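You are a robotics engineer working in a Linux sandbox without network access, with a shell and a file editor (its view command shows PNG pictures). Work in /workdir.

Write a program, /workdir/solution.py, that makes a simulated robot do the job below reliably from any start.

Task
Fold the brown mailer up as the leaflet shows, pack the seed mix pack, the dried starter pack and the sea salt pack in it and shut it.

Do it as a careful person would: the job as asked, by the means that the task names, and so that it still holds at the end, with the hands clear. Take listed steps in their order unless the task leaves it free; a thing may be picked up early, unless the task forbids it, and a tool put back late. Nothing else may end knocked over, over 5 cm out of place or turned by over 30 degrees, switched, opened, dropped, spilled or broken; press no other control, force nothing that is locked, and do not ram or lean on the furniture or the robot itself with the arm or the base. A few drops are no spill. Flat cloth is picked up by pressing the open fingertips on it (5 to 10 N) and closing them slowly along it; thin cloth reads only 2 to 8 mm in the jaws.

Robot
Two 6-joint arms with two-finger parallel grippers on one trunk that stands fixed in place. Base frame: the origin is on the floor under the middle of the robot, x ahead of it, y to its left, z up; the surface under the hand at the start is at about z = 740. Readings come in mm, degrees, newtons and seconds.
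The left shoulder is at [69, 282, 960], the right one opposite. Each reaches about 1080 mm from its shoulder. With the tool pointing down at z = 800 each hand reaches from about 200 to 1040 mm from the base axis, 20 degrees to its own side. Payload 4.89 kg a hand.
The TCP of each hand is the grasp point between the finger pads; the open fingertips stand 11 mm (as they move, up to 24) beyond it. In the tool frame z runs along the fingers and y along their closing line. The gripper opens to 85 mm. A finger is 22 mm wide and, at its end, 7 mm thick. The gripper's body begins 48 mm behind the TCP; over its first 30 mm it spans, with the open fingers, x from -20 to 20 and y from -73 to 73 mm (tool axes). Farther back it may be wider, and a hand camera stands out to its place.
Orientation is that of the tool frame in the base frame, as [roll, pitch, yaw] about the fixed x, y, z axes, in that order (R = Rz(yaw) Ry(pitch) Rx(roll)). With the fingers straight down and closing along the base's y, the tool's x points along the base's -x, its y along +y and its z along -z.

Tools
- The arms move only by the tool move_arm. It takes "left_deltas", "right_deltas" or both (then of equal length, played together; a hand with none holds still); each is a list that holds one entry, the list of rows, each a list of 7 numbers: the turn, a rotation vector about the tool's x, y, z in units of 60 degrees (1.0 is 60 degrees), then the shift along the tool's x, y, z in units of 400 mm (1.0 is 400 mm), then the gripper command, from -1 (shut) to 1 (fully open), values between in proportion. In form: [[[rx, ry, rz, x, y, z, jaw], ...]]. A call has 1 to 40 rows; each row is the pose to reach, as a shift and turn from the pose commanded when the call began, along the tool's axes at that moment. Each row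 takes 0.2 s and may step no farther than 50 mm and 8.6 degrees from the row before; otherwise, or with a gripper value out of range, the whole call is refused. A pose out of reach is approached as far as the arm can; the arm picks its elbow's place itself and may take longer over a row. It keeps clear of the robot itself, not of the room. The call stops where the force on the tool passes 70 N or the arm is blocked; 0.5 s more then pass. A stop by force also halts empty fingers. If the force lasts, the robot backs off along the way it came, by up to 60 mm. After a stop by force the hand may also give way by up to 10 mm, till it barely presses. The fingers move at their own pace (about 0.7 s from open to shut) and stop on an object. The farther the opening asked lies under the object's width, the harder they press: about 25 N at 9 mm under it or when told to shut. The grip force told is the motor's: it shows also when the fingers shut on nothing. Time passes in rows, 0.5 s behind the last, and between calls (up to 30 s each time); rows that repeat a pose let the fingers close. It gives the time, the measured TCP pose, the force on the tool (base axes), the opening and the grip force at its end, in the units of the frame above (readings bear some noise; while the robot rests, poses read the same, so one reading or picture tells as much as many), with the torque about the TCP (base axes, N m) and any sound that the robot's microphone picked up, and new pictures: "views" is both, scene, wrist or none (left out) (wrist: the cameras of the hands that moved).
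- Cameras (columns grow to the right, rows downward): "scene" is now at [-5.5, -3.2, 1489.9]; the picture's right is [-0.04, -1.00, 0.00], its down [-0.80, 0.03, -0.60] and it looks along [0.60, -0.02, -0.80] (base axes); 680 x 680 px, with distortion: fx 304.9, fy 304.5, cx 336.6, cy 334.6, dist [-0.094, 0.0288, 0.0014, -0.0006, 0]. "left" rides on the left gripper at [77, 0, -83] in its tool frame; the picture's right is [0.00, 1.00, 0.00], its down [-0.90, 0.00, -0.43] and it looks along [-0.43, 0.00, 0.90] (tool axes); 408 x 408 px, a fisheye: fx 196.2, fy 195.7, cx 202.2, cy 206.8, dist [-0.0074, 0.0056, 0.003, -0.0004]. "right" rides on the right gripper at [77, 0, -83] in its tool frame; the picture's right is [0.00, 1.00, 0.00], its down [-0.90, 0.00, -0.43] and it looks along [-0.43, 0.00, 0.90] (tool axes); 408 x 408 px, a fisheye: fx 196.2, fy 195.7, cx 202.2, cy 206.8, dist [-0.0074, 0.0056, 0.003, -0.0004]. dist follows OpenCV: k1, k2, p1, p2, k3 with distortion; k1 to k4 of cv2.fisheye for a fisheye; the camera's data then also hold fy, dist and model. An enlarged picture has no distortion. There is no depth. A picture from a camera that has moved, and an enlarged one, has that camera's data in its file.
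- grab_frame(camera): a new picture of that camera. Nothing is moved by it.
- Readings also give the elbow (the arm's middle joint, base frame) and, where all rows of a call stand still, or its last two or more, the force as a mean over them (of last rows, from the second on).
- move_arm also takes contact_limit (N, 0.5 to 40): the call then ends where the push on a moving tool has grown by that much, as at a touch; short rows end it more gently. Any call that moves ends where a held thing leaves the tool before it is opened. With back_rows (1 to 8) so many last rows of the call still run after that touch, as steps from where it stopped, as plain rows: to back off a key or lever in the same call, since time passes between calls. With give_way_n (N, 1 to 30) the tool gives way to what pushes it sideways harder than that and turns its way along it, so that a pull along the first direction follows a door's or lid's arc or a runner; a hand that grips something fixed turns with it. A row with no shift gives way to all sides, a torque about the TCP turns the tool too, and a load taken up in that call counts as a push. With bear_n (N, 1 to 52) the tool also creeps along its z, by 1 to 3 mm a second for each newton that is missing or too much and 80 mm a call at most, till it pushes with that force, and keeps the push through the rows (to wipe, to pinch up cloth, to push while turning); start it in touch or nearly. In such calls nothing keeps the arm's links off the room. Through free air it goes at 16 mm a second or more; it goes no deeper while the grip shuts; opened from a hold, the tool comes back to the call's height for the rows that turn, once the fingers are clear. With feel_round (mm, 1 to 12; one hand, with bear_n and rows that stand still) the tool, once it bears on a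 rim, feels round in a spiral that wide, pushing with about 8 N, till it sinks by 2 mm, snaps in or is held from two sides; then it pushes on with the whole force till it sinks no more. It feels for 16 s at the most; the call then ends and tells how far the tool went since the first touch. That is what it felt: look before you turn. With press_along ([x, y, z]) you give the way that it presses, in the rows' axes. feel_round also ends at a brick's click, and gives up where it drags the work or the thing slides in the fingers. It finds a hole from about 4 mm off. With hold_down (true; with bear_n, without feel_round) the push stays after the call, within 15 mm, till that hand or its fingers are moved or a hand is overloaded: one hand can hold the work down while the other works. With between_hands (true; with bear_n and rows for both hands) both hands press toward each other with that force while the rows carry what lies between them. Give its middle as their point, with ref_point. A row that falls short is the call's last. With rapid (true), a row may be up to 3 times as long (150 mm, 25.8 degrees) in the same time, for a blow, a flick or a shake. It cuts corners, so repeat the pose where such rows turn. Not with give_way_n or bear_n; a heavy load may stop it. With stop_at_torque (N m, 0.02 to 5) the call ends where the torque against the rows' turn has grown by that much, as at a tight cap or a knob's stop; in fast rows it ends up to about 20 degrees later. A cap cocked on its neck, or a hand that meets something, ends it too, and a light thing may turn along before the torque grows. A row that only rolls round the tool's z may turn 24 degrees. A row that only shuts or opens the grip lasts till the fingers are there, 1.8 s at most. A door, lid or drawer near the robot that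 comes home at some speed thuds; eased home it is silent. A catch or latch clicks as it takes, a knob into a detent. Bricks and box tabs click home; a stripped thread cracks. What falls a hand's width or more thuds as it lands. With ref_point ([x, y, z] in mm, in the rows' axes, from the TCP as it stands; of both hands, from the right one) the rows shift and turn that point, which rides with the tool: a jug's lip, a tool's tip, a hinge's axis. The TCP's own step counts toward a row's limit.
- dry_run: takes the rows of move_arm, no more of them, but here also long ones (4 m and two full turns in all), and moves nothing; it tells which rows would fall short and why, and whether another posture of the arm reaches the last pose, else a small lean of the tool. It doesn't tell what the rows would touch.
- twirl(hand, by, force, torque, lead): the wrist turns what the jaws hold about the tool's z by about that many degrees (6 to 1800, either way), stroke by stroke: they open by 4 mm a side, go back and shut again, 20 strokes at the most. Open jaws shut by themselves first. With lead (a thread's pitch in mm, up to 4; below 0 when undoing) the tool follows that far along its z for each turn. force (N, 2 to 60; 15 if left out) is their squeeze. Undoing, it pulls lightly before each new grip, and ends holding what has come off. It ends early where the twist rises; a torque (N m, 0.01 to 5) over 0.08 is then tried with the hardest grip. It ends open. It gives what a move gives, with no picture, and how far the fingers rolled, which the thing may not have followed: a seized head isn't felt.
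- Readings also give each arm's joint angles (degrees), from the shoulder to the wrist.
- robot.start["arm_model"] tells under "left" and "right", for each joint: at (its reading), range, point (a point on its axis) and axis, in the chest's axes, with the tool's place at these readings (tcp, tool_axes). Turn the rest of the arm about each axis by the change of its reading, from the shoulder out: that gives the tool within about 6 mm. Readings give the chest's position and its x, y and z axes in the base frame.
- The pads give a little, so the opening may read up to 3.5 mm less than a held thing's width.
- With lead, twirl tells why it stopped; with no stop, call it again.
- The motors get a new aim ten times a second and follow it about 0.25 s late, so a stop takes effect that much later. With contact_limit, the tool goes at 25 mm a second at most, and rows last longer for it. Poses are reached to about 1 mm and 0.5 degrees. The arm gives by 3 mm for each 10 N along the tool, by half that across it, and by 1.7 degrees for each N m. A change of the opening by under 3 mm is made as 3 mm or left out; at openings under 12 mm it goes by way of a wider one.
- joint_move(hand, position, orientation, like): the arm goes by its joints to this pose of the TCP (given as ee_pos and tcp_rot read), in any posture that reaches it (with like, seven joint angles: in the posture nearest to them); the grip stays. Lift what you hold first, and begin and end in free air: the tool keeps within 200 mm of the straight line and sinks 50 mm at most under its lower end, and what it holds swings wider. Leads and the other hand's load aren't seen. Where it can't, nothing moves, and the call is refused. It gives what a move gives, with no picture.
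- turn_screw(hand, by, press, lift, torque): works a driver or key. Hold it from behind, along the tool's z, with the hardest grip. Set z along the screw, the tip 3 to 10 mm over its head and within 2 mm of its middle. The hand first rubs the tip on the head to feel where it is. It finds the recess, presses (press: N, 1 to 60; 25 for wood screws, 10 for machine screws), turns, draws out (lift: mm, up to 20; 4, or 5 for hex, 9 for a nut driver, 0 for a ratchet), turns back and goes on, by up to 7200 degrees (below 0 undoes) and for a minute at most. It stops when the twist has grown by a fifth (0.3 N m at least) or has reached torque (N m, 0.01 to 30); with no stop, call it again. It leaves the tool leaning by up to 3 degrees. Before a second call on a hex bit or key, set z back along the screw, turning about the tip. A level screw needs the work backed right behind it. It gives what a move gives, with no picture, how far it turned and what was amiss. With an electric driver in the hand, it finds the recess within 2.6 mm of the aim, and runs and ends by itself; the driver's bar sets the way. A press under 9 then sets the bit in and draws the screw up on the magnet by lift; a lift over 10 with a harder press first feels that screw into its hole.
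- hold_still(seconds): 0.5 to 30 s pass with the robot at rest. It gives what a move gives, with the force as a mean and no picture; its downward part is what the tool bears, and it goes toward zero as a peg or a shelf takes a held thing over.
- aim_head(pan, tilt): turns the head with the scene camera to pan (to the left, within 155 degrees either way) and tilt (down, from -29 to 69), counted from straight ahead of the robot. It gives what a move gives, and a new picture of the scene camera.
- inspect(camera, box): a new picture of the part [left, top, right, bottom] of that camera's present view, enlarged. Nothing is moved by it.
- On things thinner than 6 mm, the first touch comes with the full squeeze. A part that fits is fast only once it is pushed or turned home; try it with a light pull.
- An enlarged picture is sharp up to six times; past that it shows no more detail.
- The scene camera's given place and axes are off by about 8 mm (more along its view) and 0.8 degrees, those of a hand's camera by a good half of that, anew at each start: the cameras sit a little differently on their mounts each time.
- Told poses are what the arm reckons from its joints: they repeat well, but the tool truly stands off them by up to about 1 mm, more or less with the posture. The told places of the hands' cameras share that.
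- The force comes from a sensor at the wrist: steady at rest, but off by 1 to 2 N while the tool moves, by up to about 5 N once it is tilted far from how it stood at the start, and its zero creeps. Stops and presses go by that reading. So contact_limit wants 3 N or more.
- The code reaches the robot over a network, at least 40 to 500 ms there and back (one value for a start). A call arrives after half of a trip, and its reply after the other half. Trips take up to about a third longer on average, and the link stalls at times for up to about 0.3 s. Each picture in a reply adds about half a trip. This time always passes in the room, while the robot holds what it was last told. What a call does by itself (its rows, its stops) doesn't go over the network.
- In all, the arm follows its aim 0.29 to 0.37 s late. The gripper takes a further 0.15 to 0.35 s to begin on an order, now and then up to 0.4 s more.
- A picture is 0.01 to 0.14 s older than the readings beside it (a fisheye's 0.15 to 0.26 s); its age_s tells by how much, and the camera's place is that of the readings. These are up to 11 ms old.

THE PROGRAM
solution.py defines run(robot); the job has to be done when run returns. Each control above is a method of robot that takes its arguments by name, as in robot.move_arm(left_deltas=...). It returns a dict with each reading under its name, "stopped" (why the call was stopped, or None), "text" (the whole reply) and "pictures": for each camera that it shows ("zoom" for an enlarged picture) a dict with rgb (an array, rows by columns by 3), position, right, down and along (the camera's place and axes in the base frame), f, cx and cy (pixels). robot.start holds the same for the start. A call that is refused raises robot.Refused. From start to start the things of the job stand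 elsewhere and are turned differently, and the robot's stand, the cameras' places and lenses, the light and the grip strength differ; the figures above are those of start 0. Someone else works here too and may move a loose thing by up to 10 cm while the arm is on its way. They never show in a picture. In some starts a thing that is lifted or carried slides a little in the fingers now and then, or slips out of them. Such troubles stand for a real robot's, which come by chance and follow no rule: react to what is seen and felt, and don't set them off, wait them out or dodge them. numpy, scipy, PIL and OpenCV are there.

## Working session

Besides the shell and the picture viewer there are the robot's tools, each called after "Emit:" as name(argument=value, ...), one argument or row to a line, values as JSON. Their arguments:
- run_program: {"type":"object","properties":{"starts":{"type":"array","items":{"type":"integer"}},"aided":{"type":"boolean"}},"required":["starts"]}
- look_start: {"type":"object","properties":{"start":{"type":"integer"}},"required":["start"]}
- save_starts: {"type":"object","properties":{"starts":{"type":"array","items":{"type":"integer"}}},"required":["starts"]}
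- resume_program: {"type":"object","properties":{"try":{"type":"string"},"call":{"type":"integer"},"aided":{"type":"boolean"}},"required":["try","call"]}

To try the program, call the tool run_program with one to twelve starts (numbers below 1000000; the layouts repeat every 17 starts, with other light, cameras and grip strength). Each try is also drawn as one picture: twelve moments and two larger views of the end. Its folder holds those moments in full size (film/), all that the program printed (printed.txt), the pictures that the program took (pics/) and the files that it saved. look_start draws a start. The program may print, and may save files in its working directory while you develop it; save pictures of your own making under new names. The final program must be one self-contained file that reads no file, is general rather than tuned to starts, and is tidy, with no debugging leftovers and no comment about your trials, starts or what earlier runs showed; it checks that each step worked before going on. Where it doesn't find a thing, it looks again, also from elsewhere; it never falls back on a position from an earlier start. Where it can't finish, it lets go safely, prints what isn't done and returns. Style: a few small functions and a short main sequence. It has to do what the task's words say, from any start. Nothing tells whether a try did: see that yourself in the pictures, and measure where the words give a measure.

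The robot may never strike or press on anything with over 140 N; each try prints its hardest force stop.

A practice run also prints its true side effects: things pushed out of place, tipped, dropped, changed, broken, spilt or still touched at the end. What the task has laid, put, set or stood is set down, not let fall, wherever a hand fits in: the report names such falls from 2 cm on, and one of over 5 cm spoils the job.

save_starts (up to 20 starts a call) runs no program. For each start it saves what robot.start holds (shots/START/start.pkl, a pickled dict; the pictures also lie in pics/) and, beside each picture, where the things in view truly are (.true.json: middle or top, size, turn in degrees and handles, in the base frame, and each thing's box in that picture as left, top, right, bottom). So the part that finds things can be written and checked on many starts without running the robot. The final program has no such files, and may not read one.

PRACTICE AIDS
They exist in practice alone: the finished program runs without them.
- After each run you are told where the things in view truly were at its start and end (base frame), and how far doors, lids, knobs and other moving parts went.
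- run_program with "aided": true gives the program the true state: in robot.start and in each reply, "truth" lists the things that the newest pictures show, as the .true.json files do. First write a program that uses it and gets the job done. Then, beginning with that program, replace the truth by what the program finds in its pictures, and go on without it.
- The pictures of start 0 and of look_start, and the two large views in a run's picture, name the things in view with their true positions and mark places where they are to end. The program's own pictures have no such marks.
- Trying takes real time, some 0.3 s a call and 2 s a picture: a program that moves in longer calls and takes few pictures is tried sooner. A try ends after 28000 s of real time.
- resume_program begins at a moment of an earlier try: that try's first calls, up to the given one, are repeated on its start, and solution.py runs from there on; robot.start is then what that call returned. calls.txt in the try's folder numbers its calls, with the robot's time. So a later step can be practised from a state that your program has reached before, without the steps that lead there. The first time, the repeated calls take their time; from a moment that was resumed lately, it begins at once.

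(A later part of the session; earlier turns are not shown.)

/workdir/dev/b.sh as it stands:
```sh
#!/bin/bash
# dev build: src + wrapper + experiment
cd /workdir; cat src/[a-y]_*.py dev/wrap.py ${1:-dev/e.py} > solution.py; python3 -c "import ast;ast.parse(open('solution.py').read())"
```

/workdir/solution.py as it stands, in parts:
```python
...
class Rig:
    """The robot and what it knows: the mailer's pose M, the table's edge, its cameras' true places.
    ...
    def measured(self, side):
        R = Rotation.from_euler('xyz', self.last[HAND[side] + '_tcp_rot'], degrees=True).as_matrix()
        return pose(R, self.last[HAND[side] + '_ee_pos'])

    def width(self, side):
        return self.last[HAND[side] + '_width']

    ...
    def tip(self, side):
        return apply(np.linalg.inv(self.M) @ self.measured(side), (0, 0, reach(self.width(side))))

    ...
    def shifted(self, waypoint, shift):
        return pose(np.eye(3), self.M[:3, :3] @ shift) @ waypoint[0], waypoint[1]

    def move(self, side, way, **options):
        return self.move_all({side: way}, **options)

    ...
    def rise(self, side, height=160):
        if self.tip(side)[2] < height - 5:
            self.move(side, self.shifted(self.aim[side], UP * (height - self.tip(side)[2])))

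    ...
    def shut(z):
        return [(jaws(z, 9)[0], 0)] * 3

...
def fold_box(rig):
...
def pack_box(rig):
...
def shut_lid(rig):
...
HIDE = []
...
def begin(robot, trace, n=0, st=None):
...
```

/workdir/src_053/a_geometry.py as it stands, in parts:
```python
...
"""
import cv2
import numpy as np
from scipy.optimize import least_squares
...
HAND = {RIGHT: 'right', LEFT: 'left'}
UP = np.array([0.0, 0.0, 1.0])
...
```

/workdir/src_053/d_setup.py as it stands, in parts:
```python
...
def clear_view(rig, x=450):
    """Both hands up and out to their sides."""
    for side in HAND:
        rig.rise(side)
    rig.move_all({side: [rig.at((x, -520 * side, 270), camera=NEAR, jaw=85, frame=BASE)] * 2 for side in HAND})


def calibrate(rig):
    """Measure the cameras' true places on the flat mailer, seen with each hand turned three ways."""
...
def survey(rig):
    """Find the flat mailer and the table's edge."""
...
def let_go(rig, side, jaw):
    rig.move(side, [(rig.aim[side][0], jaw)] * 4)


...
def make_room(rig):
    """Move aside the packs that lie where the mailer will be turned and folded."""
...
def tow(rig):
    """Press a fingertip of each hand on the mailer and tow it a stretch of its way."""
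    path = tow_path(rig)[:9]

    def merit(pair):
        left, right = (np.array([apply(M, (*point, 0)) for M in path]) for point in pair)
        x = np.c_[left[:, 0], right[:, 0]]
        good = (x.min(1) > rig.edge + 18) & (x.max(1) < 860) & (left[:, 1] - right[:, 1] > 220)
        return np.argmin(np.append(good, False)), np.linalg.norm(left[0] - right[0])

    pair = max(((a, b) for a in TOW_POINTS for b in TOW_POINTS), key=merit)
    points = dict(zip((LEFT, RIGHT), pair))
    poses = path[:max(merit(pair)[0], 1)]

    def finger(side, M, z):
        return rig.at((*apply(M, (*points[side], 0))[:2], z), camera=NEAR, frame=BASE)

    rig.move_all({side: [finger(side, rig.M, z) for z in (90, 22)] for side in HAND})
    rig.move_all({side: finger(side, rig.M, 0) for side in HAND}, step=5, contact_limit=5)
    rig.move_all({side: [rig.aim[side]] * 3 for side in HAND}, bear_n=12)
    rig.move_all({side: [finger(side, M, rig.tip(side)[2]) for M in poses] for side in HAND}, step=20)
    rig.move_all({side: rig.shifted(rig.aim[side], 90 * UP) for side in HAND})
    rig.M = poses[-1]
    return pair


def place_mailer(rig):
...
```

```bash
cd /workdir; cat > src/z_main.py <<'EOF'
# ---------------------------------------------------------------- the job

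def set_up(rig):
    survey(rig)
    make_room(rig)
    place_mailer(rig)
    clear_view(rig)
    calibrate(rig)


def withdraw(rig, side):
    """Set down what the hand holds, let go and lift the hand clear."""
    rig.aim[side] = rig.measured(side), rig.aim[side][1]
    if rig.width(side) > max(40, rig.aim[side][1] + 3):
        rig.move(side, rig.shifted(rig.aim[side], (5 - rig.tip(side)[2]) * UP), step=6, contact_limit=6)
    let_go(rig, side, rig.width(side) + 14)
    rig.rise(side, 280)


STEPS = (('bringing the mailer into place', set_up), ('folding the box', fold_box),
         ('packing the three packs', pack_box), ('shutting the lid', shut_lid))


def run(robot):
    rig = Rig(robot)
    for done, (_, step) in enumerate(STEPS):
        try:
            step(rig)
        except (Failed, robot.Refused) as reason:
            print(f'Stopped: {reason}. Not done:', ', '.join(name for name, _ in STEPS[done:]))
            for side in HAND:
                with suppress(Failed, robot.Refused):
                    withdraw(rig, side)
            return
    print('The mailer is folded, packed and shut.')
EOF
python3 - <<'EOF'
import re
p='/workdir/src/a_geometry.py'; s=open(p).read()
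s=s.replace('import cv2\nimport numpy','from contextlib import suppress\n\nimport cv2\nimport numpy'); open(p,'w').write(s)
p='/workdir/src/d_setup.py'; s=open(p).read()
s=s.replace("    rig.M = poses[-1]\n    return pair\n","    rig.M = poses[-1]\n"); open(p,'w').write(s)
EOF
cat > dev/e.py <<'EOF'
def go(robot):
    rig = begin(robot, 'survey make_room place_mailer calibrate crease_back_ear crease_front_wall crease_front_ear crease_side stand_walls roll_side lock_side put_in packs_in_box take_wing crease_flap lower_lid start_wings tuck_flap shut_lid')
    survey(rig); make_room(rig); place_mailer(rig); clear_view(rig); calibrate(rig)
    fold_box(rig); HIDE.append('ear')
    pack_box(rig); HIDE.extend(['outer','top','inner']); shut_lid(rig)
EOF
cat > dev/f.sh <<'EOF'
#!/bin/bash
# final build
cd /workdir; cat src/*.py > solution.py; python3 -c "import ast;ast.parse(open('solution.py').read())"; wc -l solution.py
EOF
chmod +x dev/f.sh; dev/f.sh
```

```text
989 solution.py
```

Emit:
run_program(
  starts=[4],
)

```text
start 4: the program ran to its end; ended at 724 s after 322 calls; force stops 0; side effects: none; picture: runs/054_start4/film.png
truly, at the start (base frame, mm): brown mailer middle [553.0, -108.0, 741.0], turned -90.0 degrees; seed mix pack middle [583.0, 359.0, 748.0], turned 71.0 degrees; brown mailer inside top [557.0, -108.0, 743.0], turned -90.0 degrees; dried starter pack middle [474.0, 235.0, 748.0], turned -62.0 degrees; sea salt pack middle [471.0, -516.0, 748.0], turned -81.0 degrees; brown mailer right outer wall middle [553.0, -252.0, 741.0], turned to 0.0 degrees (shut 90.0, open 0.0); brown mailer right wall top middle [553.0, -290.0, 741.0], turned to 0.0 degrees (shut 90.0, open 0.0); brown mailer right inner wall middle [553.0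, -329.0, 741.0], turned to 0.0 degrees (shut 90.0, open 0.0); brown mailer right front ear middle [455.0, -241.0, 741.0], turned to -0.0 degrees (shut 90.0, open 0.0); brown mailer right back ear middle [651.0, -241.0, 741.0], turned to 0.0 degrees (shut 90.0, open 0.0); brown mailer front wall middle [454.0, -108.0, 741.0], turned to 0.0 degrees (shut 90.0, open 0.0); brown mailer back wall middle [653.0, -108.0, 741.0], turned to -0.0 degrees (shut 90.0, open 0.0); brown mailer right lid wing middle [751.0, -231.0, 741.0], turned to 0.0 degrees (shut 90.0, open 0.0); brown mailer left inner wall middle [553.0, 114.0, 741.0], turned to 0.0 degrees (shut 90.0, open 0.0); brown mailer left back ear middle [651.0, 26.0, 741.0], turned to 0.0 degrees (shut 90.0, open 0.0); brown mailer left wall top middle [553.0, 75.0, 741.0], turned to 0.0 degrees (shut 90.0, open 0.0)
truly, at the end (base frame, mm): brown mailer middle [591.0, -6.0, 741.0], turned -91.0 degrees; seed mix pack middle [588.0, -66.0, 751.0], turned -1.0 degrees; dried starter pack middle [590.0, 54.0, 751.0], turned -1.0 degrees; sea salt pack middle [589.0, -6.0, 751.0], turned -1.0 degrees; brown mailer right wall top middle [590.0, -111.0, 813.0], turned to 83.7 degrees (shut 90.0, open 0.0); brown mailer left wall top middle [593.0, 99.0, 812.0], turned to 92.3 degrees (shut 90.0, open 0.0); brown mailer left outer wall middle [593.0, 103.0, 777.0], turned to 89.6 degrees (shut 90.0, open 0.0); brown mailer right outer wall middle [589.0, -114.0, 777.0], turned to 89.6 degrees (shut 90.0, open 0.0); brown mailer left lid wing middle [594.0, 91.0, 784.0], turned to 89.2 degrees (shut 90.0, open 0.0); brown mailer right lid wing middle [590.0, -103.0, 784.0], turned to 89.2 degrees (shut 90.0, open 0.0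); brown mailer right inner wall middle [590.0, -107.0, 778.0], turned to 95.7 degrees (shut 90.0, open 0.0); brown mailer left inner wall middle [593.0, 95.0, 777.0], turned to 87.1 degrees (shut 90.0, open 0.0); brown mailer left front ear middle [558.0, 100.0, 776.0], turned to 89.6 degrees (shut 90.0, open 0.0); brown mailer right front ear middle [554.0, -110.0, 776.0], turned to 89.6 degrees (shut 90.0, open 0.0); brown mailer lid middle [592.0, -6.0, 810.0], turned to 90.9 degrees (shut 90.0, open 0.0); brown mailer tuck flap middle [530.0, -5.0, 776.0], turned to 88.7 degrees (shut 90.0, open 0.0)
truly, parts that move: brown mailer right outer wall turns from 90 (shut) to 0 (open) degrees: 0 at the start, 0 to 90.5 on the way, 89.6 at the end; brown mailer right wall top turns from 90 (shut) to 0 (open) degrees: 0 at the start, -0.7 to 86.3 on the way, 83.7 at the end; brown mailer right inner wall turns from 90 (shut) to 0 (open) degrees: 0 at the start, 0 to 126.9 on the way, 95.7 at the end; brown mailer right front ear turns from 90 (shut) to 0 (open) degrees: -0 at the start, -8.9 to 169.8 on the way, 89.6 at the end; brown mailer right back ear turns from 90 (shut) to 0 (open) degrees: 0 at the start, 0 to 172 on the way, 89.6 at the end; brown mailer front wall turns from 90 (shut) to 0 (open) degrees: 0 at the start, 0 to 140 on the way, 89.2 at the end; brown mailer back wall turns from 90 (shut) to 0 (open) degrees: -0 at the start, -0 to 91.1 on the way, 91.1 at the end; brown mailer right lid wing turns from 90 (shut) to 0 (open) degrees: 0 at the start, -0.5 to 90.9 on the way, 89.2 at the end
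The mailer is folded, packed and shut.
```

View /workdir/runs/054_start4/film.png

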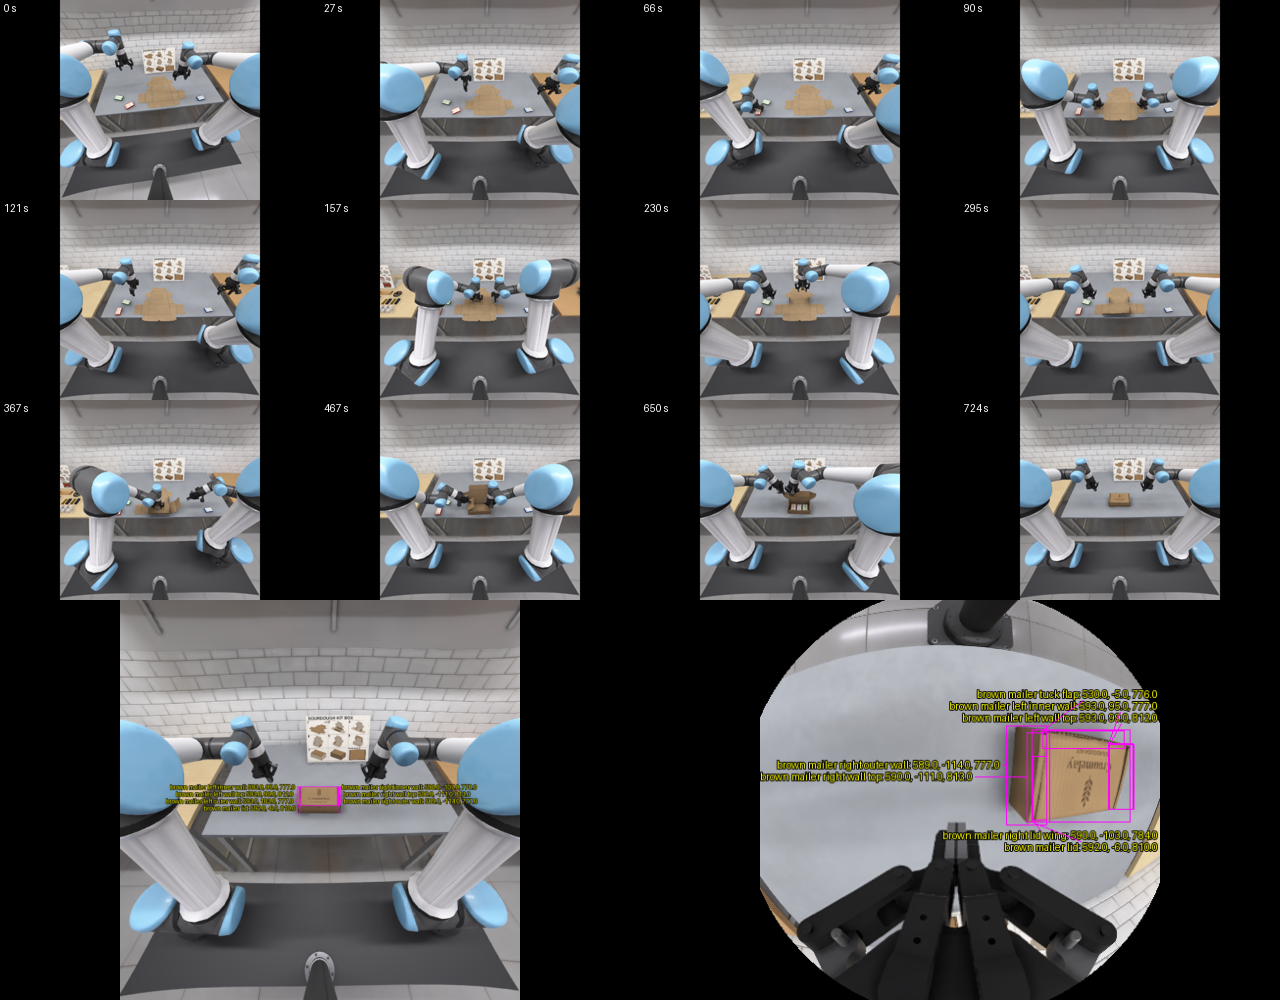

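```bash
cd /workdir; cp solution.py sol_054.py; ls start0/pics; ls runs/054_start4/film; dev/b.sh
```

```text
000_left.json
000_left.png
000_right.json
000_right.png
000_scene.json
000_scene.png
00_0s.png
01_27s.png
02_66s.png
03_90s.png
04_121s.png
05_157s.png
06_230s.png
07_295s.png
08_367s.png
09_467s.png
10_650s.png
11_724s.png
```

Emit:
run_program(
  starts=[10,3,7],
  aided=true,
)

```text
start 10: the program ran to its end; ended at 921 s after 393 calls; force stops 0; side effects: none; picture: runs/055_start10/film.png
truly, at the start (base frame, mm): brown mailer middle [500.0, 18.0, 741.0], turned -79.0 degrees; seed mix pack middle [742.0, 251.0, 748.0], turned 168.0 degrees; brown mailer inside top [504.0, 19.0, 743.0], turned -79.0 degrees; dried starter pack middle [539.0, 394.0, 748.0], turned 41.0 degrees; sea salt pack middle [695.0, -290.0, 748.0], turned 89.0 degrees; brown mailer right outer wall middle [527.0, -123.0, 741.0], turned to 0.0 degrees (shut 90.0, open 0.0); brown mailer right wall top middle [534.0, -161.0, 741.0], turned to 0.0 degrees (shut 90.0, open 0.0); brown mailer right back ear middle [621.0, -95.0, 741.0], turned to 0.0 degrees (shut 90.0, open 0.0); brown mailer right inner wall middle [541.0, -199.0, 741.0], turned to 0.0 degrees (shut 90.0, open 0.0); brown mailer right front ear middle [428.0, -131.0, 741.0], turned to -0.0 degrees (shut 90.0, open 0.0); brown mailer back wall middle [598.0, 37.0, 741.0], turned to -0.0 degrees (shut 90.0, open 0.0); brown mailer right lid wing middle [718.0, -66.0, 741.0], turned to 0.0 degrees (shut 90.0, open 0.0); brown mailer front wall middle [402.0, 0.0, 741.0], turned to 0.0 degrees (shut 90.0, open 0.0); brown mailer left inner wall middle [458.0, 236.0, 741.0], turned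 to 0.0 degrees (shut 90.0, open 0.0); brown mailer left back ear middle [571.0, 168.0, 741.0], turned to 0.0 degrees (shut 90.0, open 0.0); brown mailer left lid wing middle [671.0, 177.0, 741.0], turned to 0.0 degrees (shut 90.0, open 0.0)
truly, at the end (base frame, mm): brown mailer middle [591.0, 2.0, 741.0], turned -89.0 degrees; seed mix pack middle [587.0, -58.0, 751.0], turned -179.0 degrees; dried starter pack middle [587.0, 61.0, 751.0], turned 1.0 degrees; sea salt pack middle [586.0, 1.0, 751.0], turned -179.0 degrees; brown mailer left wall top middle [589.0, 107.0, 813.0], turned to 86.8 degrees (shut 90.0, open 0.0); brown mailer right wall top middle [593.0, -104.0, 813.0], turned to 86.7 degrees (shut 90.0, open 0.0); brown mailer left outer wall middle [589.0, 110.0, 777.0], turned to 89.6 degrees (shut 90.0, open 0.0); brown mailer right outer wall middle [593.0, -107.0, 777.0], turned to 89.6 degrees (shut 90.0, open 0.0); brown mailer left lid wing middle [589.0, 99.0, 784.0], turned to 89.1 degrees (shut 90.0, open 0.0); brown mailer right lid wing middle [593.0, -96.0, 784.0], turned to 89.2 degrees (shut 90.0, open 0.0); brown mailer left inner wall middle [589.0, 103.0, 778.0], turned to 92.6 degrees (shut 90.0, open 0.0); brown mailer right inner wall middle [593.0, -100.0, 778.0], turned to 92.7 degrees (shut 90.0, open 0.0); brown mailer left front ear middle [553.0, 106.0, 776.0], turned to 89.6 degrees (shut 90.0, open 0.0); brown mailer right front ear middle [557.0, -104.0, 776.0], turned to 89.6 degrees (shut 90.0, open 0.0); brown mailer lid middle [591.0, 2.0, 811.0], turned to 90.4 degrees (shut 90.0, open 0.0); brown mailer tuck flap middle [529.0, 1.0, 777.0], turned to 89.3 degrees (shut 90.0, open 0.0)
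truly, parts that move: brown mailer right outer wall turns from 90 (shut) to 0 (open) degrees: 0 at the start, 0 to 90.8 on the way, 89.6 at the end; brown mailer right wall top turns from 90 (shut) to 0 (open) degrees: 0 at the start, -0.8 to 89.2 on the way, 86.7 at the end; brown mailer right back ear turns from 90 (shut) to 0 (open) degrees: 0 at the start, 0 to 172 on the way, 89.6 at the end; brown mailer right inner wall turns from 90 (shut) to 0 (open) degrees: 0 at the start, 0 to 122.6 on the way, 92.7 at the end; brown mailer right front ear turns from 90 (shut) to 0 (open) degrees: -0 at the start, -5.9 to 166.2 on the way, 89.6 at the end; brown mailer back wall turns from 90 (shut) to 0 (open) degrees: -0 at the start, -0 to 91.1 on the way, 91.1 at the end; brown mailer right lid wing turns from 90 (shut) to 0 (open) degrees: 0 at the start, -0.1 to 91 on the way, 89.2 at the end; brown mailer front wall turns from 90 (shut) to 0 (open) degrees: 0 at the start, 0 to 138.3 on the way, 89.2 at the end
.0 tilt 0 |FW=68 LBE=91 LFE=93 RBE=91 RFE=93
c221 t506 crease_side(1,) true in M [-0.7  0.6] 0.1 tilt 0 |FW=68 LBE=91 LFE=93 RBE=91 RFE=93 RIW=23 ROW=43
c237 t544 stand_walls true in M [-0.1  1.3] -0.1 tilt 0 |BW=88 FW=81 LBE=94 LFE=93 RBE=91 RFE=93 ROW=43
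c242 t560 roll_side(1,) true in M [-1.1  1.3] -0.1 tilt 0 |LBE=95 LFE=94 RBE=93 RFE=93 RIW=109 ROW=91 RWT=16
   !! c248 heard: click, click
c251 t584 lock_side(1,) true in M [-0.1  1.3] -1.5 tilt 0 |FW=87 LBE=93 LFE=94 RBE=90 RFE=90 RIW=91 ROW=90 RWT=88 tabr(100.2,0.6)
c267 t624 crease_side(-1,) true in M [-1.2 -0.7] -0.3 tilt 0 |BW=87 FW=88 LIW=21 LWT=2 RBE=90 RFE=90 RIW=92 ROW=90 RWT=88 tabr(101.5,0.6)
c271 t636 roll_side(-1,) true in M [-0.3 -0.7] -0.3 tilt 0 |LBE=91 LFE=93 LIW=104 LOW=90 LWT=20 RBE=90 RFE=90 RIW=92 ROW=90 RWT=88 tabr(101.6,0.6)
   !! c277 heard: click, click
c280 t663 lock_side(-1,) true in M [-0.3 -0.7] -0.2 tilt 0 |LBE=90 LFE=90 LIW=92 LOW=90 LWT=87 RBE=90 RFE=90 RIW=92 ROW=90 RWT=88 tabr(101.5,0.6) tabl(100.3,0.8)
c302 t710 put_in(-1, 'seed mix', 58) true in M [-0.7 -0.5] 0.3 tilt 0 |BW=89 FW=89 LWT=87 RIW=92 ROW=90 RWT=87 tabr(100.3,0.8)
c307 t720 packs_in_box(-1,) -> ['seed mix'] true in M [-0.7 -0.5] 0.3 tilt 0 |BW=89 FW=89 LIW=92 LOW=90 LWT=87 RWT=87 tabl(100.3,0.8)
c325 t757 put_in(-1, 'dried starter', -58) true in M [-0.7 -0.5] 0.3 tilt 0 |BW=89 FW=89 LIW=92 LOW=90 LWT=87 RWT=87 tabl(100.3,0.8)
c330 t766 packs_in_box(-1,) -> ['seed mix', 'dried starter'] true in M [-0.7 -0.5] 0.3 tilt 0 |BW=89 FW=89 LIW=92 LOW=90 LWT=87 RWT=87 tabl(100.3,0.8)
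c348 t803 put_in(1, 'sea salt', 0) true in M [-0.7 -0.5] 0.3 tilt 0 |BW=89 FW=89 LIW=92 LWT=87 RIW=92 ROW=90 RWT=87 tabr(100.3,0.8)
c354 t814 packs_in_box(1,) -> ['seed mix', 'dried starter', 'sea salt'] true in M [-0.7 -0.5] 0.3 tilt 0 |BW=89 FW=89 LWT=87 RIW=92 ROW=90 RWT=87 tabr(100.3,0.8)
c360 t828 take_wing(-1,) true in M [-0.7  1.5] -0.7 tilt 0 |BW=89 FW=89 tabl(100.3,0.8)
c365 t844 crease_flap true in M [-0.6  3.5] 0.3 tilt 0 |BW=90 FW=89 TF=50 tabl(100.3,0.8)
c368 t852 take_wing(1,) true in M [-0.6  3.5] -0.1 tilt 0 |TF=50 tabl(100.3,0.8)
c371 t861 lower_lid true in M [0.6 5. ] 0.3 tilt 0 |LLW=90 RLW=91 tabr(100.3,0.8) tabl(100.4,0.8)
c380 t887 start_wings true in M [0.5 2. ] 0.3 tilt 0 |BW=91 FW=90 LLW=88 L=43 RLW=88 TF=50 tabr(100.4,0.8)
c389 t911 tuck_flap true in M [-0.5  1.1] -0.7 tilt 0 |BW=91 FW=89 LLW=89 L=90 RLW=89 TF=89
c393 t920 shut_lid true in M [-0.5  1.1] -0.6 tilt 0 |LLW=89 RLW=89 tabr(100.3,0.8) tabl(100.3,0.8)

start 3: the program ran to its end; ended at 686 s after 387 calls; force stops 0; side effects: none; picture: runs/055_start3/film.png
truly, at the start (base frame, mm): brown mailer middle [728.0, 29.0, 741.0], turned -148.0 degrees; seed mix pack middle [689.0, 352.0, 748.0], turned 12.0 degrees; brown mailer inside top [730.0, 26.0, 743.0], turned -148.0 degrees; dried starter pack middle [678.0, 498.0, 748.0], turned 152.0 degrees; sea salt pack middle [638.0, -339.0, 748.0], turned -85.0 degrees; brown mailer right inner wall middle [541.0, -89.0, 741.0], turned to 0.0 degrees (shut 90.0, open 0.0); brown mailer right wall top middle [573.0, -69.0, 741.0], turned to 0.0 degrees (shut 90.0, open 0.0); brown mailer right back ear middle [667.0, -125.0, 741.0], turned to 0.0 degrees (shut 90.0, open 0.0); brown mailer right outer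 wall middle [606.0, -48.0, 741.0], turned to 0.0 degrees (shut 90.0, open 0.0); brown mailer right lid wing middle [729.0, -205.0, 741.0], turned to 0.0 degrees (shut 90.0, open 0.0); brown mailer right front ear middle [563.0, 41.0, 741.0], turned to -0.0 degrees (shut 90.0, open 0.0); brown mailer front wall middle [675.0, 113.0, 741.0], turned to 0.0 degrees (shut 90.0, open 0.0); brown mailer left front ear middle [789.0, 183.0, 741.0], turned to -0.0 degrees (shut 90.0, open 0.0); brown mailer back wall middle [781.0, -55.0, 741.0], turned to -0.0 degrees (shut 90.0, open 0.0); brown mailer lid middle [833.0, -138.0, 741.0], turned to -0.0 degrees (shut 90.0, open 0.0); brown mailer tuck flap middle [884.0, -218.0, 741.0], turned to -0.0 degrees (shut 90.0, open 0.0)
truly, at the end (base frame, mm): brown mailer middle [626.0, 0.0, 741.0], turned -90.0 degrees; seed mix pack middle [630.0, -60.0, 751.0], turned 0.0 degrees; brown mailer inside top [630.0, 0.0, 743.0], turned -90.0 degrees; dried starter pack middle [632.0, 61.0, 751.0], turned -179.0 degrees; sea salt pack middle [628.0, 0.0, 751.0], turned 0.0 degrees; brown mailer right wall top middle [626.0, -105.0, 813.0], turned to 83.5 degrees (shut 90.0, open 0.0); brown mailer left wall top middle [626.0, 105.0, 812.0], turned to 90.8 degrees (shut 90.0, open 0.0); brown mailer right outer wall middle [626.0, -109.0, 777.0], turned to 89.6 degrees (shut 90.0, open 0.0); brown mailer left outer wall middle [626.0, 108.0, 777.0], turned to 89.6 degrees (shut 90.0, open 0.0); brown mailer right lid wing middle [626.0, -97.0, 784.0], turned to 89.2 degrees (shut 90.0, open 0.0); brown mailer left lid wing middle [626.0, 97.0, 784.0], turned to 89.2 degrees (shut 90.0, open 0.0); brown mailer right inner wall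 middle [626.0, -101.0, 778.0], turned to 95.9 degrees (shut 90.0, open 0.0); brown mailer left inner wall middle [626.0, 101.0, 777.0], turned to 88.6 degrees (shut 90.0, open 0.0); brown mailer right front ear middle [590.0, -105.0, 776.0], turned to 89.6 degrees (shut 90.0, open 0.0); brown mailer left front ear middle [590.0, 105.0, 776.0], turned to 89.6 degrees (shut 90.0, open 0.0); brown mailer lid middle [626.0, 0.0, 811.0], turned to 90.4 degrees (shut 90.0, open 0.0)
truly, parts that move: brown mailer right inner wall turns from 90 (shut) to 0 (open) degrees: 0 at the start, 0 to 121.6 on the way, 95.9 at the end; brown mailer right wall top turns from 90 (shut) to 0 (open) degrees: 0 at the start, 0 to 85.7 on the way, 83.5 at the end; brown mailer right back ear turns from 90 (shut) to 0 (open) degrees: 0 at the start, 0 to 172 on the way, 89.6 at the end; brown mailer right outer wall turns from 90 (shut) to 0 (open) degrees: 0 at the start, 0 to 94.8 on the way, 89.6 at the end; brown mailer right lid wing turns from 90 (shut) to 0 (open) degrees: 0 at the start, -1.1 to 89.9 on the way, 89.2 at the end; brown mailer right front ear turns from 90 (shut) to 0 (open) degrees: -0 at the start, -4 to 169.1 on the way, 89.6 at the end; brown mailer front wall turns from 90 (shut) to 0 (open) degrees: 0 at the start, 0 to 137.1 on the way, 89.2 at the end; brown mailer left front ear turns from 90 (shut) to 0 (open) degrees: -0 at the start, -4 to 168.8 on the way, 89.6 at the end
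W=66 LBE=89 LFE=90 RBE=90 RFE=91
c215 t370 crease_side(1,) true in M [ 1.  -1.5] -0.1 tilt 0 |FW=66 LBE=89 LFE=90 RBE=90 RFE=91 RIW=19 ROW=44 RWT=4
c231 t400 stand_walls true in M [ 1.2 -1.3] -0.2 tilt 0 |BW=84 FW=86 LBE=92 LFE=91 RBE=90 RFE=91 ROW=44
c236 t412 roll_side(1,) true in M [ 1.2 -2.3] -0.5 tilt 0 |BW=81 LBE=93 LFE=91 RBE=97 RFE=96 RIW=63 ROW=91 RWT=60
   !! c243 heard: click, click
c246 t434 lock_side(1,) true in M [ 1.2 -3.3] -2.1 tilt 0 |FW=88 LBE=91 LFE=90 RBE=90 RFE=90 RIW=94 ROW=90 RWT=85 tabr(100.3,1.0)
c262 t466 crease_side(-1,) true in M [-1.  -7.2] 0.1 tilt 0 |BW=87 FW=88 LIW=18 LWT=5 RBE=90 RFE=90 RIW=96 ROW=90 RWT=85 tabr(101.5,1.0)
c267 t476 roll_side(-1,) true in M [-1.  -7.2] 0.1 tilt 0 |LBE=90 LFE=90 LIW=50 LOW=90 LWT=72 RBE=90 RFE=90 RIW=96 ROW=90 RWT=85 tabr(101.5,1.0)
   !! c269 heard: click, click
c274 t492 lock_side(-1,) true in M [-0.9 -6.2] -0.2 tilt 0 |LBE=90 LFE=90 LIW=88 LOW=90 LWT=91 RBE=90 RFE=90 RIW=96 ROW=90 RWT=85 tabr(101.5,1.0) tabl(100.2,0.3)
c296 t526 put_in(-1, 'seed mix', 58) true in M [ 1.5 -3.3] -0.3 tilt 0 |BW=89 FW=89 LWT=91 RIW=96 ROW=90 RWT=84 tabr(100.3,1.2)
c301 t533 packs_in_box(-1,) -> ['seed mix'] true in M [ 1.5 -3.3] -0.3 tilt 0 |BW=89 FW=89 LIW=88 LOW=90 LWT=91 RWT=84 tabl(100.2,0.3)
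c319 t560 put_in(-1, 'dried starter', -58) true in M [ 1.4 -3. ] -0.4 tilt 0 |BW=89 FW=89 LIW=88 LOW=90 LWT=91 RWT=84 tabl(100.2,0.3)
c324 t566 packs_in_box(-1,) -> ['seed mix', 'dried starter'] true in M [ 1.4 -3. ] -0.4 tilt 0 |BW=89 FW=89 LIW=88 LOW=90 LWT=91 RWT=84 tabl(100.2,0.3)
c342 t593 put_in(1, 'sea salt', 0) true in M [ 1.4 -3. ] -0.1 tilt 0 |BW=89 FW=89 LIW=88 LOW=90 LWT=91 RIW=96 RWT=84 tabl(100.2,0.3)
c348 t601 packs_in_box(1,) -> ['seed mix', 'dried starter', 'sea salt'] true in M [ 1.4 -3. ] -0.4 tilt 0 |BW=89 FW=89 LWT=91 RIW=96 ROW=90 RWT=84 tabr(100.3,1.2)
c354 t612 take_wing(-1,) true in M [ 0.5 -1.1] -1.4 tilt 0 |BW=89 FW=89 tabl(100.2,0.3)
c359 t626 crease_flap true in M [0.5 1.9] -0.4 tilt 0 |BW=90 FW=89 TF=49 tabl(100.2,0.3)
c362 t632 take_wing(1,) true in M [1.5 1.9] -0.1 tilt 0 |TF=48 tabr(100.3,1.2)
c365 t639 lower_lid true in M [-0.4  4.9] -0.7 tilt 0 |LLW=91 RLW=90 tabr(100.2,1.2) tabl(100.2,0.3)
c374 t660 start_wings true in M [0.6 2.9] -0.4 tilt 0 |BW=91 FW=90 LLW=88 L=42 RLW=88 TF=48 tabr(100.2,1.2)
c383 t679 tuck_flap true in M [0.6 0.9] -0.4 tilt 0 |BW=91 FW=89 LLW=89 L=90 RLW=89 TF=89
c387 t686 shut_lid true in M [0.6 0.9] -0.4 tilt 0 |LLW=89 RLW=89 tabr(100.3,1.2) tabl(100.2,0.3)

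start 7: the program ran to its end; ended at 725 s after 360 calls; force stops 0; side effects: none; picture: runs/055_start7/film.png
truly, at the start (base frame, mm): brown mailer middle [698.0, 97.0, 741.0], turned -142.0 degrees; seed mix pack middle [837.0, 366.0, 748.0], turned 177.0 degrees; brown mailer inside top [700.0, 94.0, 743.0], turned -142.0 degrees; dried starter pack middle [601.0, 438.0, 748.0], turned -39.0 degrees; sea salt pack middle [503.0, -225.0, 748.0], turned 112.0 degrees; brown mailer right inner wall middle [523.0, -38.0, 741.0], turned to 0.0 degrees (shut 90.0, open 0.0); brown mailer right wall top middle [553.0, -15.0, 741.0], turned to 0.0 degrees (shut 90.0, open 0.0); brown mailer right outer wall middle [584.0, 9.0, 741.0], turned to 0.0 degrees (shut 90.0, open 0.0); brown mailer right back ear middle [652.0, -62.0, 741.0], turned to 0.0 degrees (shut 90.0, open 0.0); brown mailer right front ear middle [532.0, 93.0, 741.0], turned to -0.0 degrees (shut 90.0, open 0.0); brown mailer right lid wing middle [721.0, -135.0, 741.0], turned to 0.0 degrees (shut 90.0, open 0.0); brown mailer back wall middle [759.0, 18.0, 741.0], turned to -0.0 degrees (shut 90.0, open 0.0); brown mailer front wall middle [637.0, 176.0, 741.0], turned to 0.0 degrees (shut 90.0, open 0.0); brown mailer left front ear middle [744.0, 257.0, 741.0], turned to -0.0 degrees (shut 90.0, open 0.0); brown mailer lid middle [819.0, -59.0, 741.0], turned to -0.0 degrees (shut 90.0, open 0.0); brown mailer tuck flap middle [876.0, -134.0, 741.0], turned to -0.0 degrees (shut 90.0, open 0.0)
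truly, at the end (base frame, mm): brown mailer middle [590.0, 1.0, 741.0], turned -93.0 degrees; seed mix pack middle [589.0, -60.0, 751.0], turned 178.0 degrees; brown mailer inside top [594.0, 1.0, 743.0], turned -93.0 degrees; dried starter pack middle [595.0, 60.0, 751.0], turned -3.0 degrees; sea salt pack middle [592.0, 1.0, 751.0], turned 177.0 degrees; brown mailer right wall top middle [585.0, -104.0, 813.0], turned to 85.9 degrees (shut 90.0, open 0.0); brown mailer left wall top middle [595.0, 106.0, 813.0], turned to 90.2 degrees (shut 90.0, open 0.0); brown mailer right outer wall middle [585.0, -107.0, 777.0], turned to 89.6 degrees (shut 90.0, open 0.0); brown mailer left outer wall middle [595.0, 110.0, 777.0], turned to 89.6 degrees (shut 90.0, open 0.0); brown mailer right lid wing middle [585.0, -96.0, 785.0], turned to 89.2 degrees (shut 90.0, open 0.0); brown mailer left lid wing middle [594.0, 99.0, 785.0], turned to 89.1 degrees (shut 90.0, open 0.0); brown mailer right inner wall middle [585.0, -100.0, 778.0], turned to 93.5 degrees (shut 90.0, open 0.0); brown mailer left inner wall middle [594.0, 103.0, 777.0], turned to 89.3 degrees (shut 90.0, open 0.0); brown mailer right front ear middle [549.0, -102.0, 776.0], turned to 89.6 degrees (shut 90.0, open 0.0); brown mailer left front ear middle [559.0, 108.0, 776.0], turned to 89.6 degrees (shut 90.0, open 0.0); brown mailer lid middle [590.0, 1.0, 811.0], turned to 90.0 degrees (shut 90.0, open 0.0)
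truly, parts that move: brown mailer right inner wall turns from 90 (shut) to 0 (open) degrees: 0 at the start, 0 to 122.6 on the way, 93.5 at the end; brown mailer right wall top turns from 90 (shut) to 0 (open) degrees: 0 at the start, -0.3 to 88.4 on the way, 85.9 at the end; brown mailer right outer wall turns from 90 (shut) to 0 (open) degrees: 0 at the start, 0 to 91.8 on the way, 89.6 at the end; brown mailer right back ear turns from 90 (shut) to 0 (open) degrees: 0 at the start, 0 to 172 on the way, 89.6 at the end; brown mailer right front ear turns from 90 (shut) to 0 (open) degrees: -0 at the start, -10 to 170.3 on the way, 89.6 at the end; brown mailer right lid wing turns from 90 (shut) to 0 (open) degrees: 0 at the start, -0.2 to 91 on the way, 89.2 at the end; brown mailer back wall turns from 90 (shut) to 0 (open) degrees: -0 at the start, -0 to 91.1 on the way, 91.1 at the end; brown mailer front wall turns from 90 (shut) to 0 (open) degrees: 0 at the start, 0 to 140.5 on the way, 89.2 at the end
0 tilt 0 |FW=68 LBE=90 LFE=92 RBE=90 RFE=93
c188 t370 crease_side(1,) true in M [-0.4 -0.3] 0.3 tilt 0 |FW=68 LBE=90 LFE=92 RBE=90 RFE=93 RIW=22 ROW=43 RWT=2
c204 t403 stand_walls true in M [ 0.8 -0.8] 0.1 tilt 0 |BW=84 FW=88 LBE=92 LFE=92 RBE=90 RFE=93 ROW=43
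c209 t416 roll_side(1,) true in M [-1.2 -0.8] 0.1 tilt 0 |LBE=93 LFE=92 RBE=95 RFE=94 RIW=105 ROW=91 RWT=19
   !! c216 heard: click, click
c220 t442 lock_side(1,) true in M [-1.2 -1.8] -1.8 tilt 0 |FW=87 LBE=92 LFE=93 RBE=90 RFE=90 RIW=92 ROW=90 RWT=87 tabr(100.4,0.7)
c235 t475 crease_side(-1,) true in M [-1.1 -5.8] 0.3 tilt 0 |BW=86 FW=88 LIW=18 LWT=6 RBE=90 RFE=90 RIW=93 ROW=90 RWT=87 tabr(101.5,0.7)
c240 t487 roll_side(-1,) true in M [-0.1 -5.8] -0.0 tilt 0 |LBE=90 LFE=92 LIW=42 LOW=90 LWT=80 RBE=90 RFE=90 RIW=93 ROW=90 RWT=87 tabr(101.6,0.7)
   !! c242 heard: click, click
c247 t508 lock_side(-1,) true in M [-1.1 -4.8] -0.0 tilt 0 |LBE=90 LFE=90 LIW=89 LOW=90 LWT=90 RBE=90 RFE=90 RIW=93 ROW=90 RWT=87 tabr(101.5,0.7) tabl(100.4,0.4)
c269 t550 put_in(-1, 'seed mix', 58) true in M [-0.2 -2.8] 0.4 tilt 0 |BW=89 FW=89 LWT=90 RIW=93 ROW=90 RWT=86 tabr(100.3,0.9)
c274 t558 packs_in_box(-1,) -> ['seed mix'] true in M [-0.2 -2.8] 0.4 tilt 0 |BW=89 FW=89 LIW=89 LOW=90 LWT=90 RWT=86 tabl(100.4,0.4)
c292 t588 put_in(-1, 'dried starter', -58) true in M [-0.4 -2.7] 0.4 tilt 0 |BW=89 FW=89 LIW=89 LOW=90 LWT=90 RWT=86 tabl(100.4,0.4)
c297 t595 packs_in_box(-1,) -> ['seed mix', 'dried starter'] true in M [-0.4 -2.7] 0.4 tilt 0 |BW=89 FW=89 LIW=89 LOW=90 LWT=90 RWT=86 tabl(100.4,0.4)
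c315 t623 put_in(1, 'sea salt', 0) true in M [-0.3 -2.8] 0.1 tilt 0 |BW=89 FW=89 LIW=89 LOW=90 LWT=90 RIW=93 RWT=86 tabl(100.4,0.4)
c321 t632 packs_in_box(1,) -> ['seed mix', 'dried starter', 'sea salt'] true in M [-0.3 -2.8] 0.4 tilt 0 |BW=89 FW=89 LWT=90 RIW=93 ROW=90 RWT=86 tabr(100.3,0.9)
c327 t644 take_wing(-1,) true in M [-1.5 -0.8] -0.6 tilt 0 |BW=89 FW=89 tabl(100.4,0.4)
c332 t659 crease_flap true in M [-1.5  0.2] -0.6 tilt 0 |BW=90 FW=89 TF=49 tabl(100.4,0.4)
c335 t666 take_wing(1,) true in M [-0.6  2.2] 0.2 tilt 0 |TF=49 tabr(100.3,0.9)
c338 t673 lower_lid true in M [-0.3  4. ] 0.1 tilt 0 |LLW=91 RLW=91 tabr(100.3,0.9) tabl(100.4,0.4)
c347 t696 start_wings true in M [0.8 1.1] -0.6 tilt 0 |BW=91 FW=90 LLW=88 L=42 RLW=88 TF=49 tabr(100.3,0.9)
c356 t717 tuck_flap true in M [0.8 0.1] -0.6 tilt 0 |BW=91 FW=89 LLW=89 L=90 RLW=89 TF=90
c360 t724 shut_lid true in M [0.8 0.1] -0.2 tilt 0 |LLW=89 RLW=89 tabr(100.3,0.9) tabl(100.4,0.4)
```

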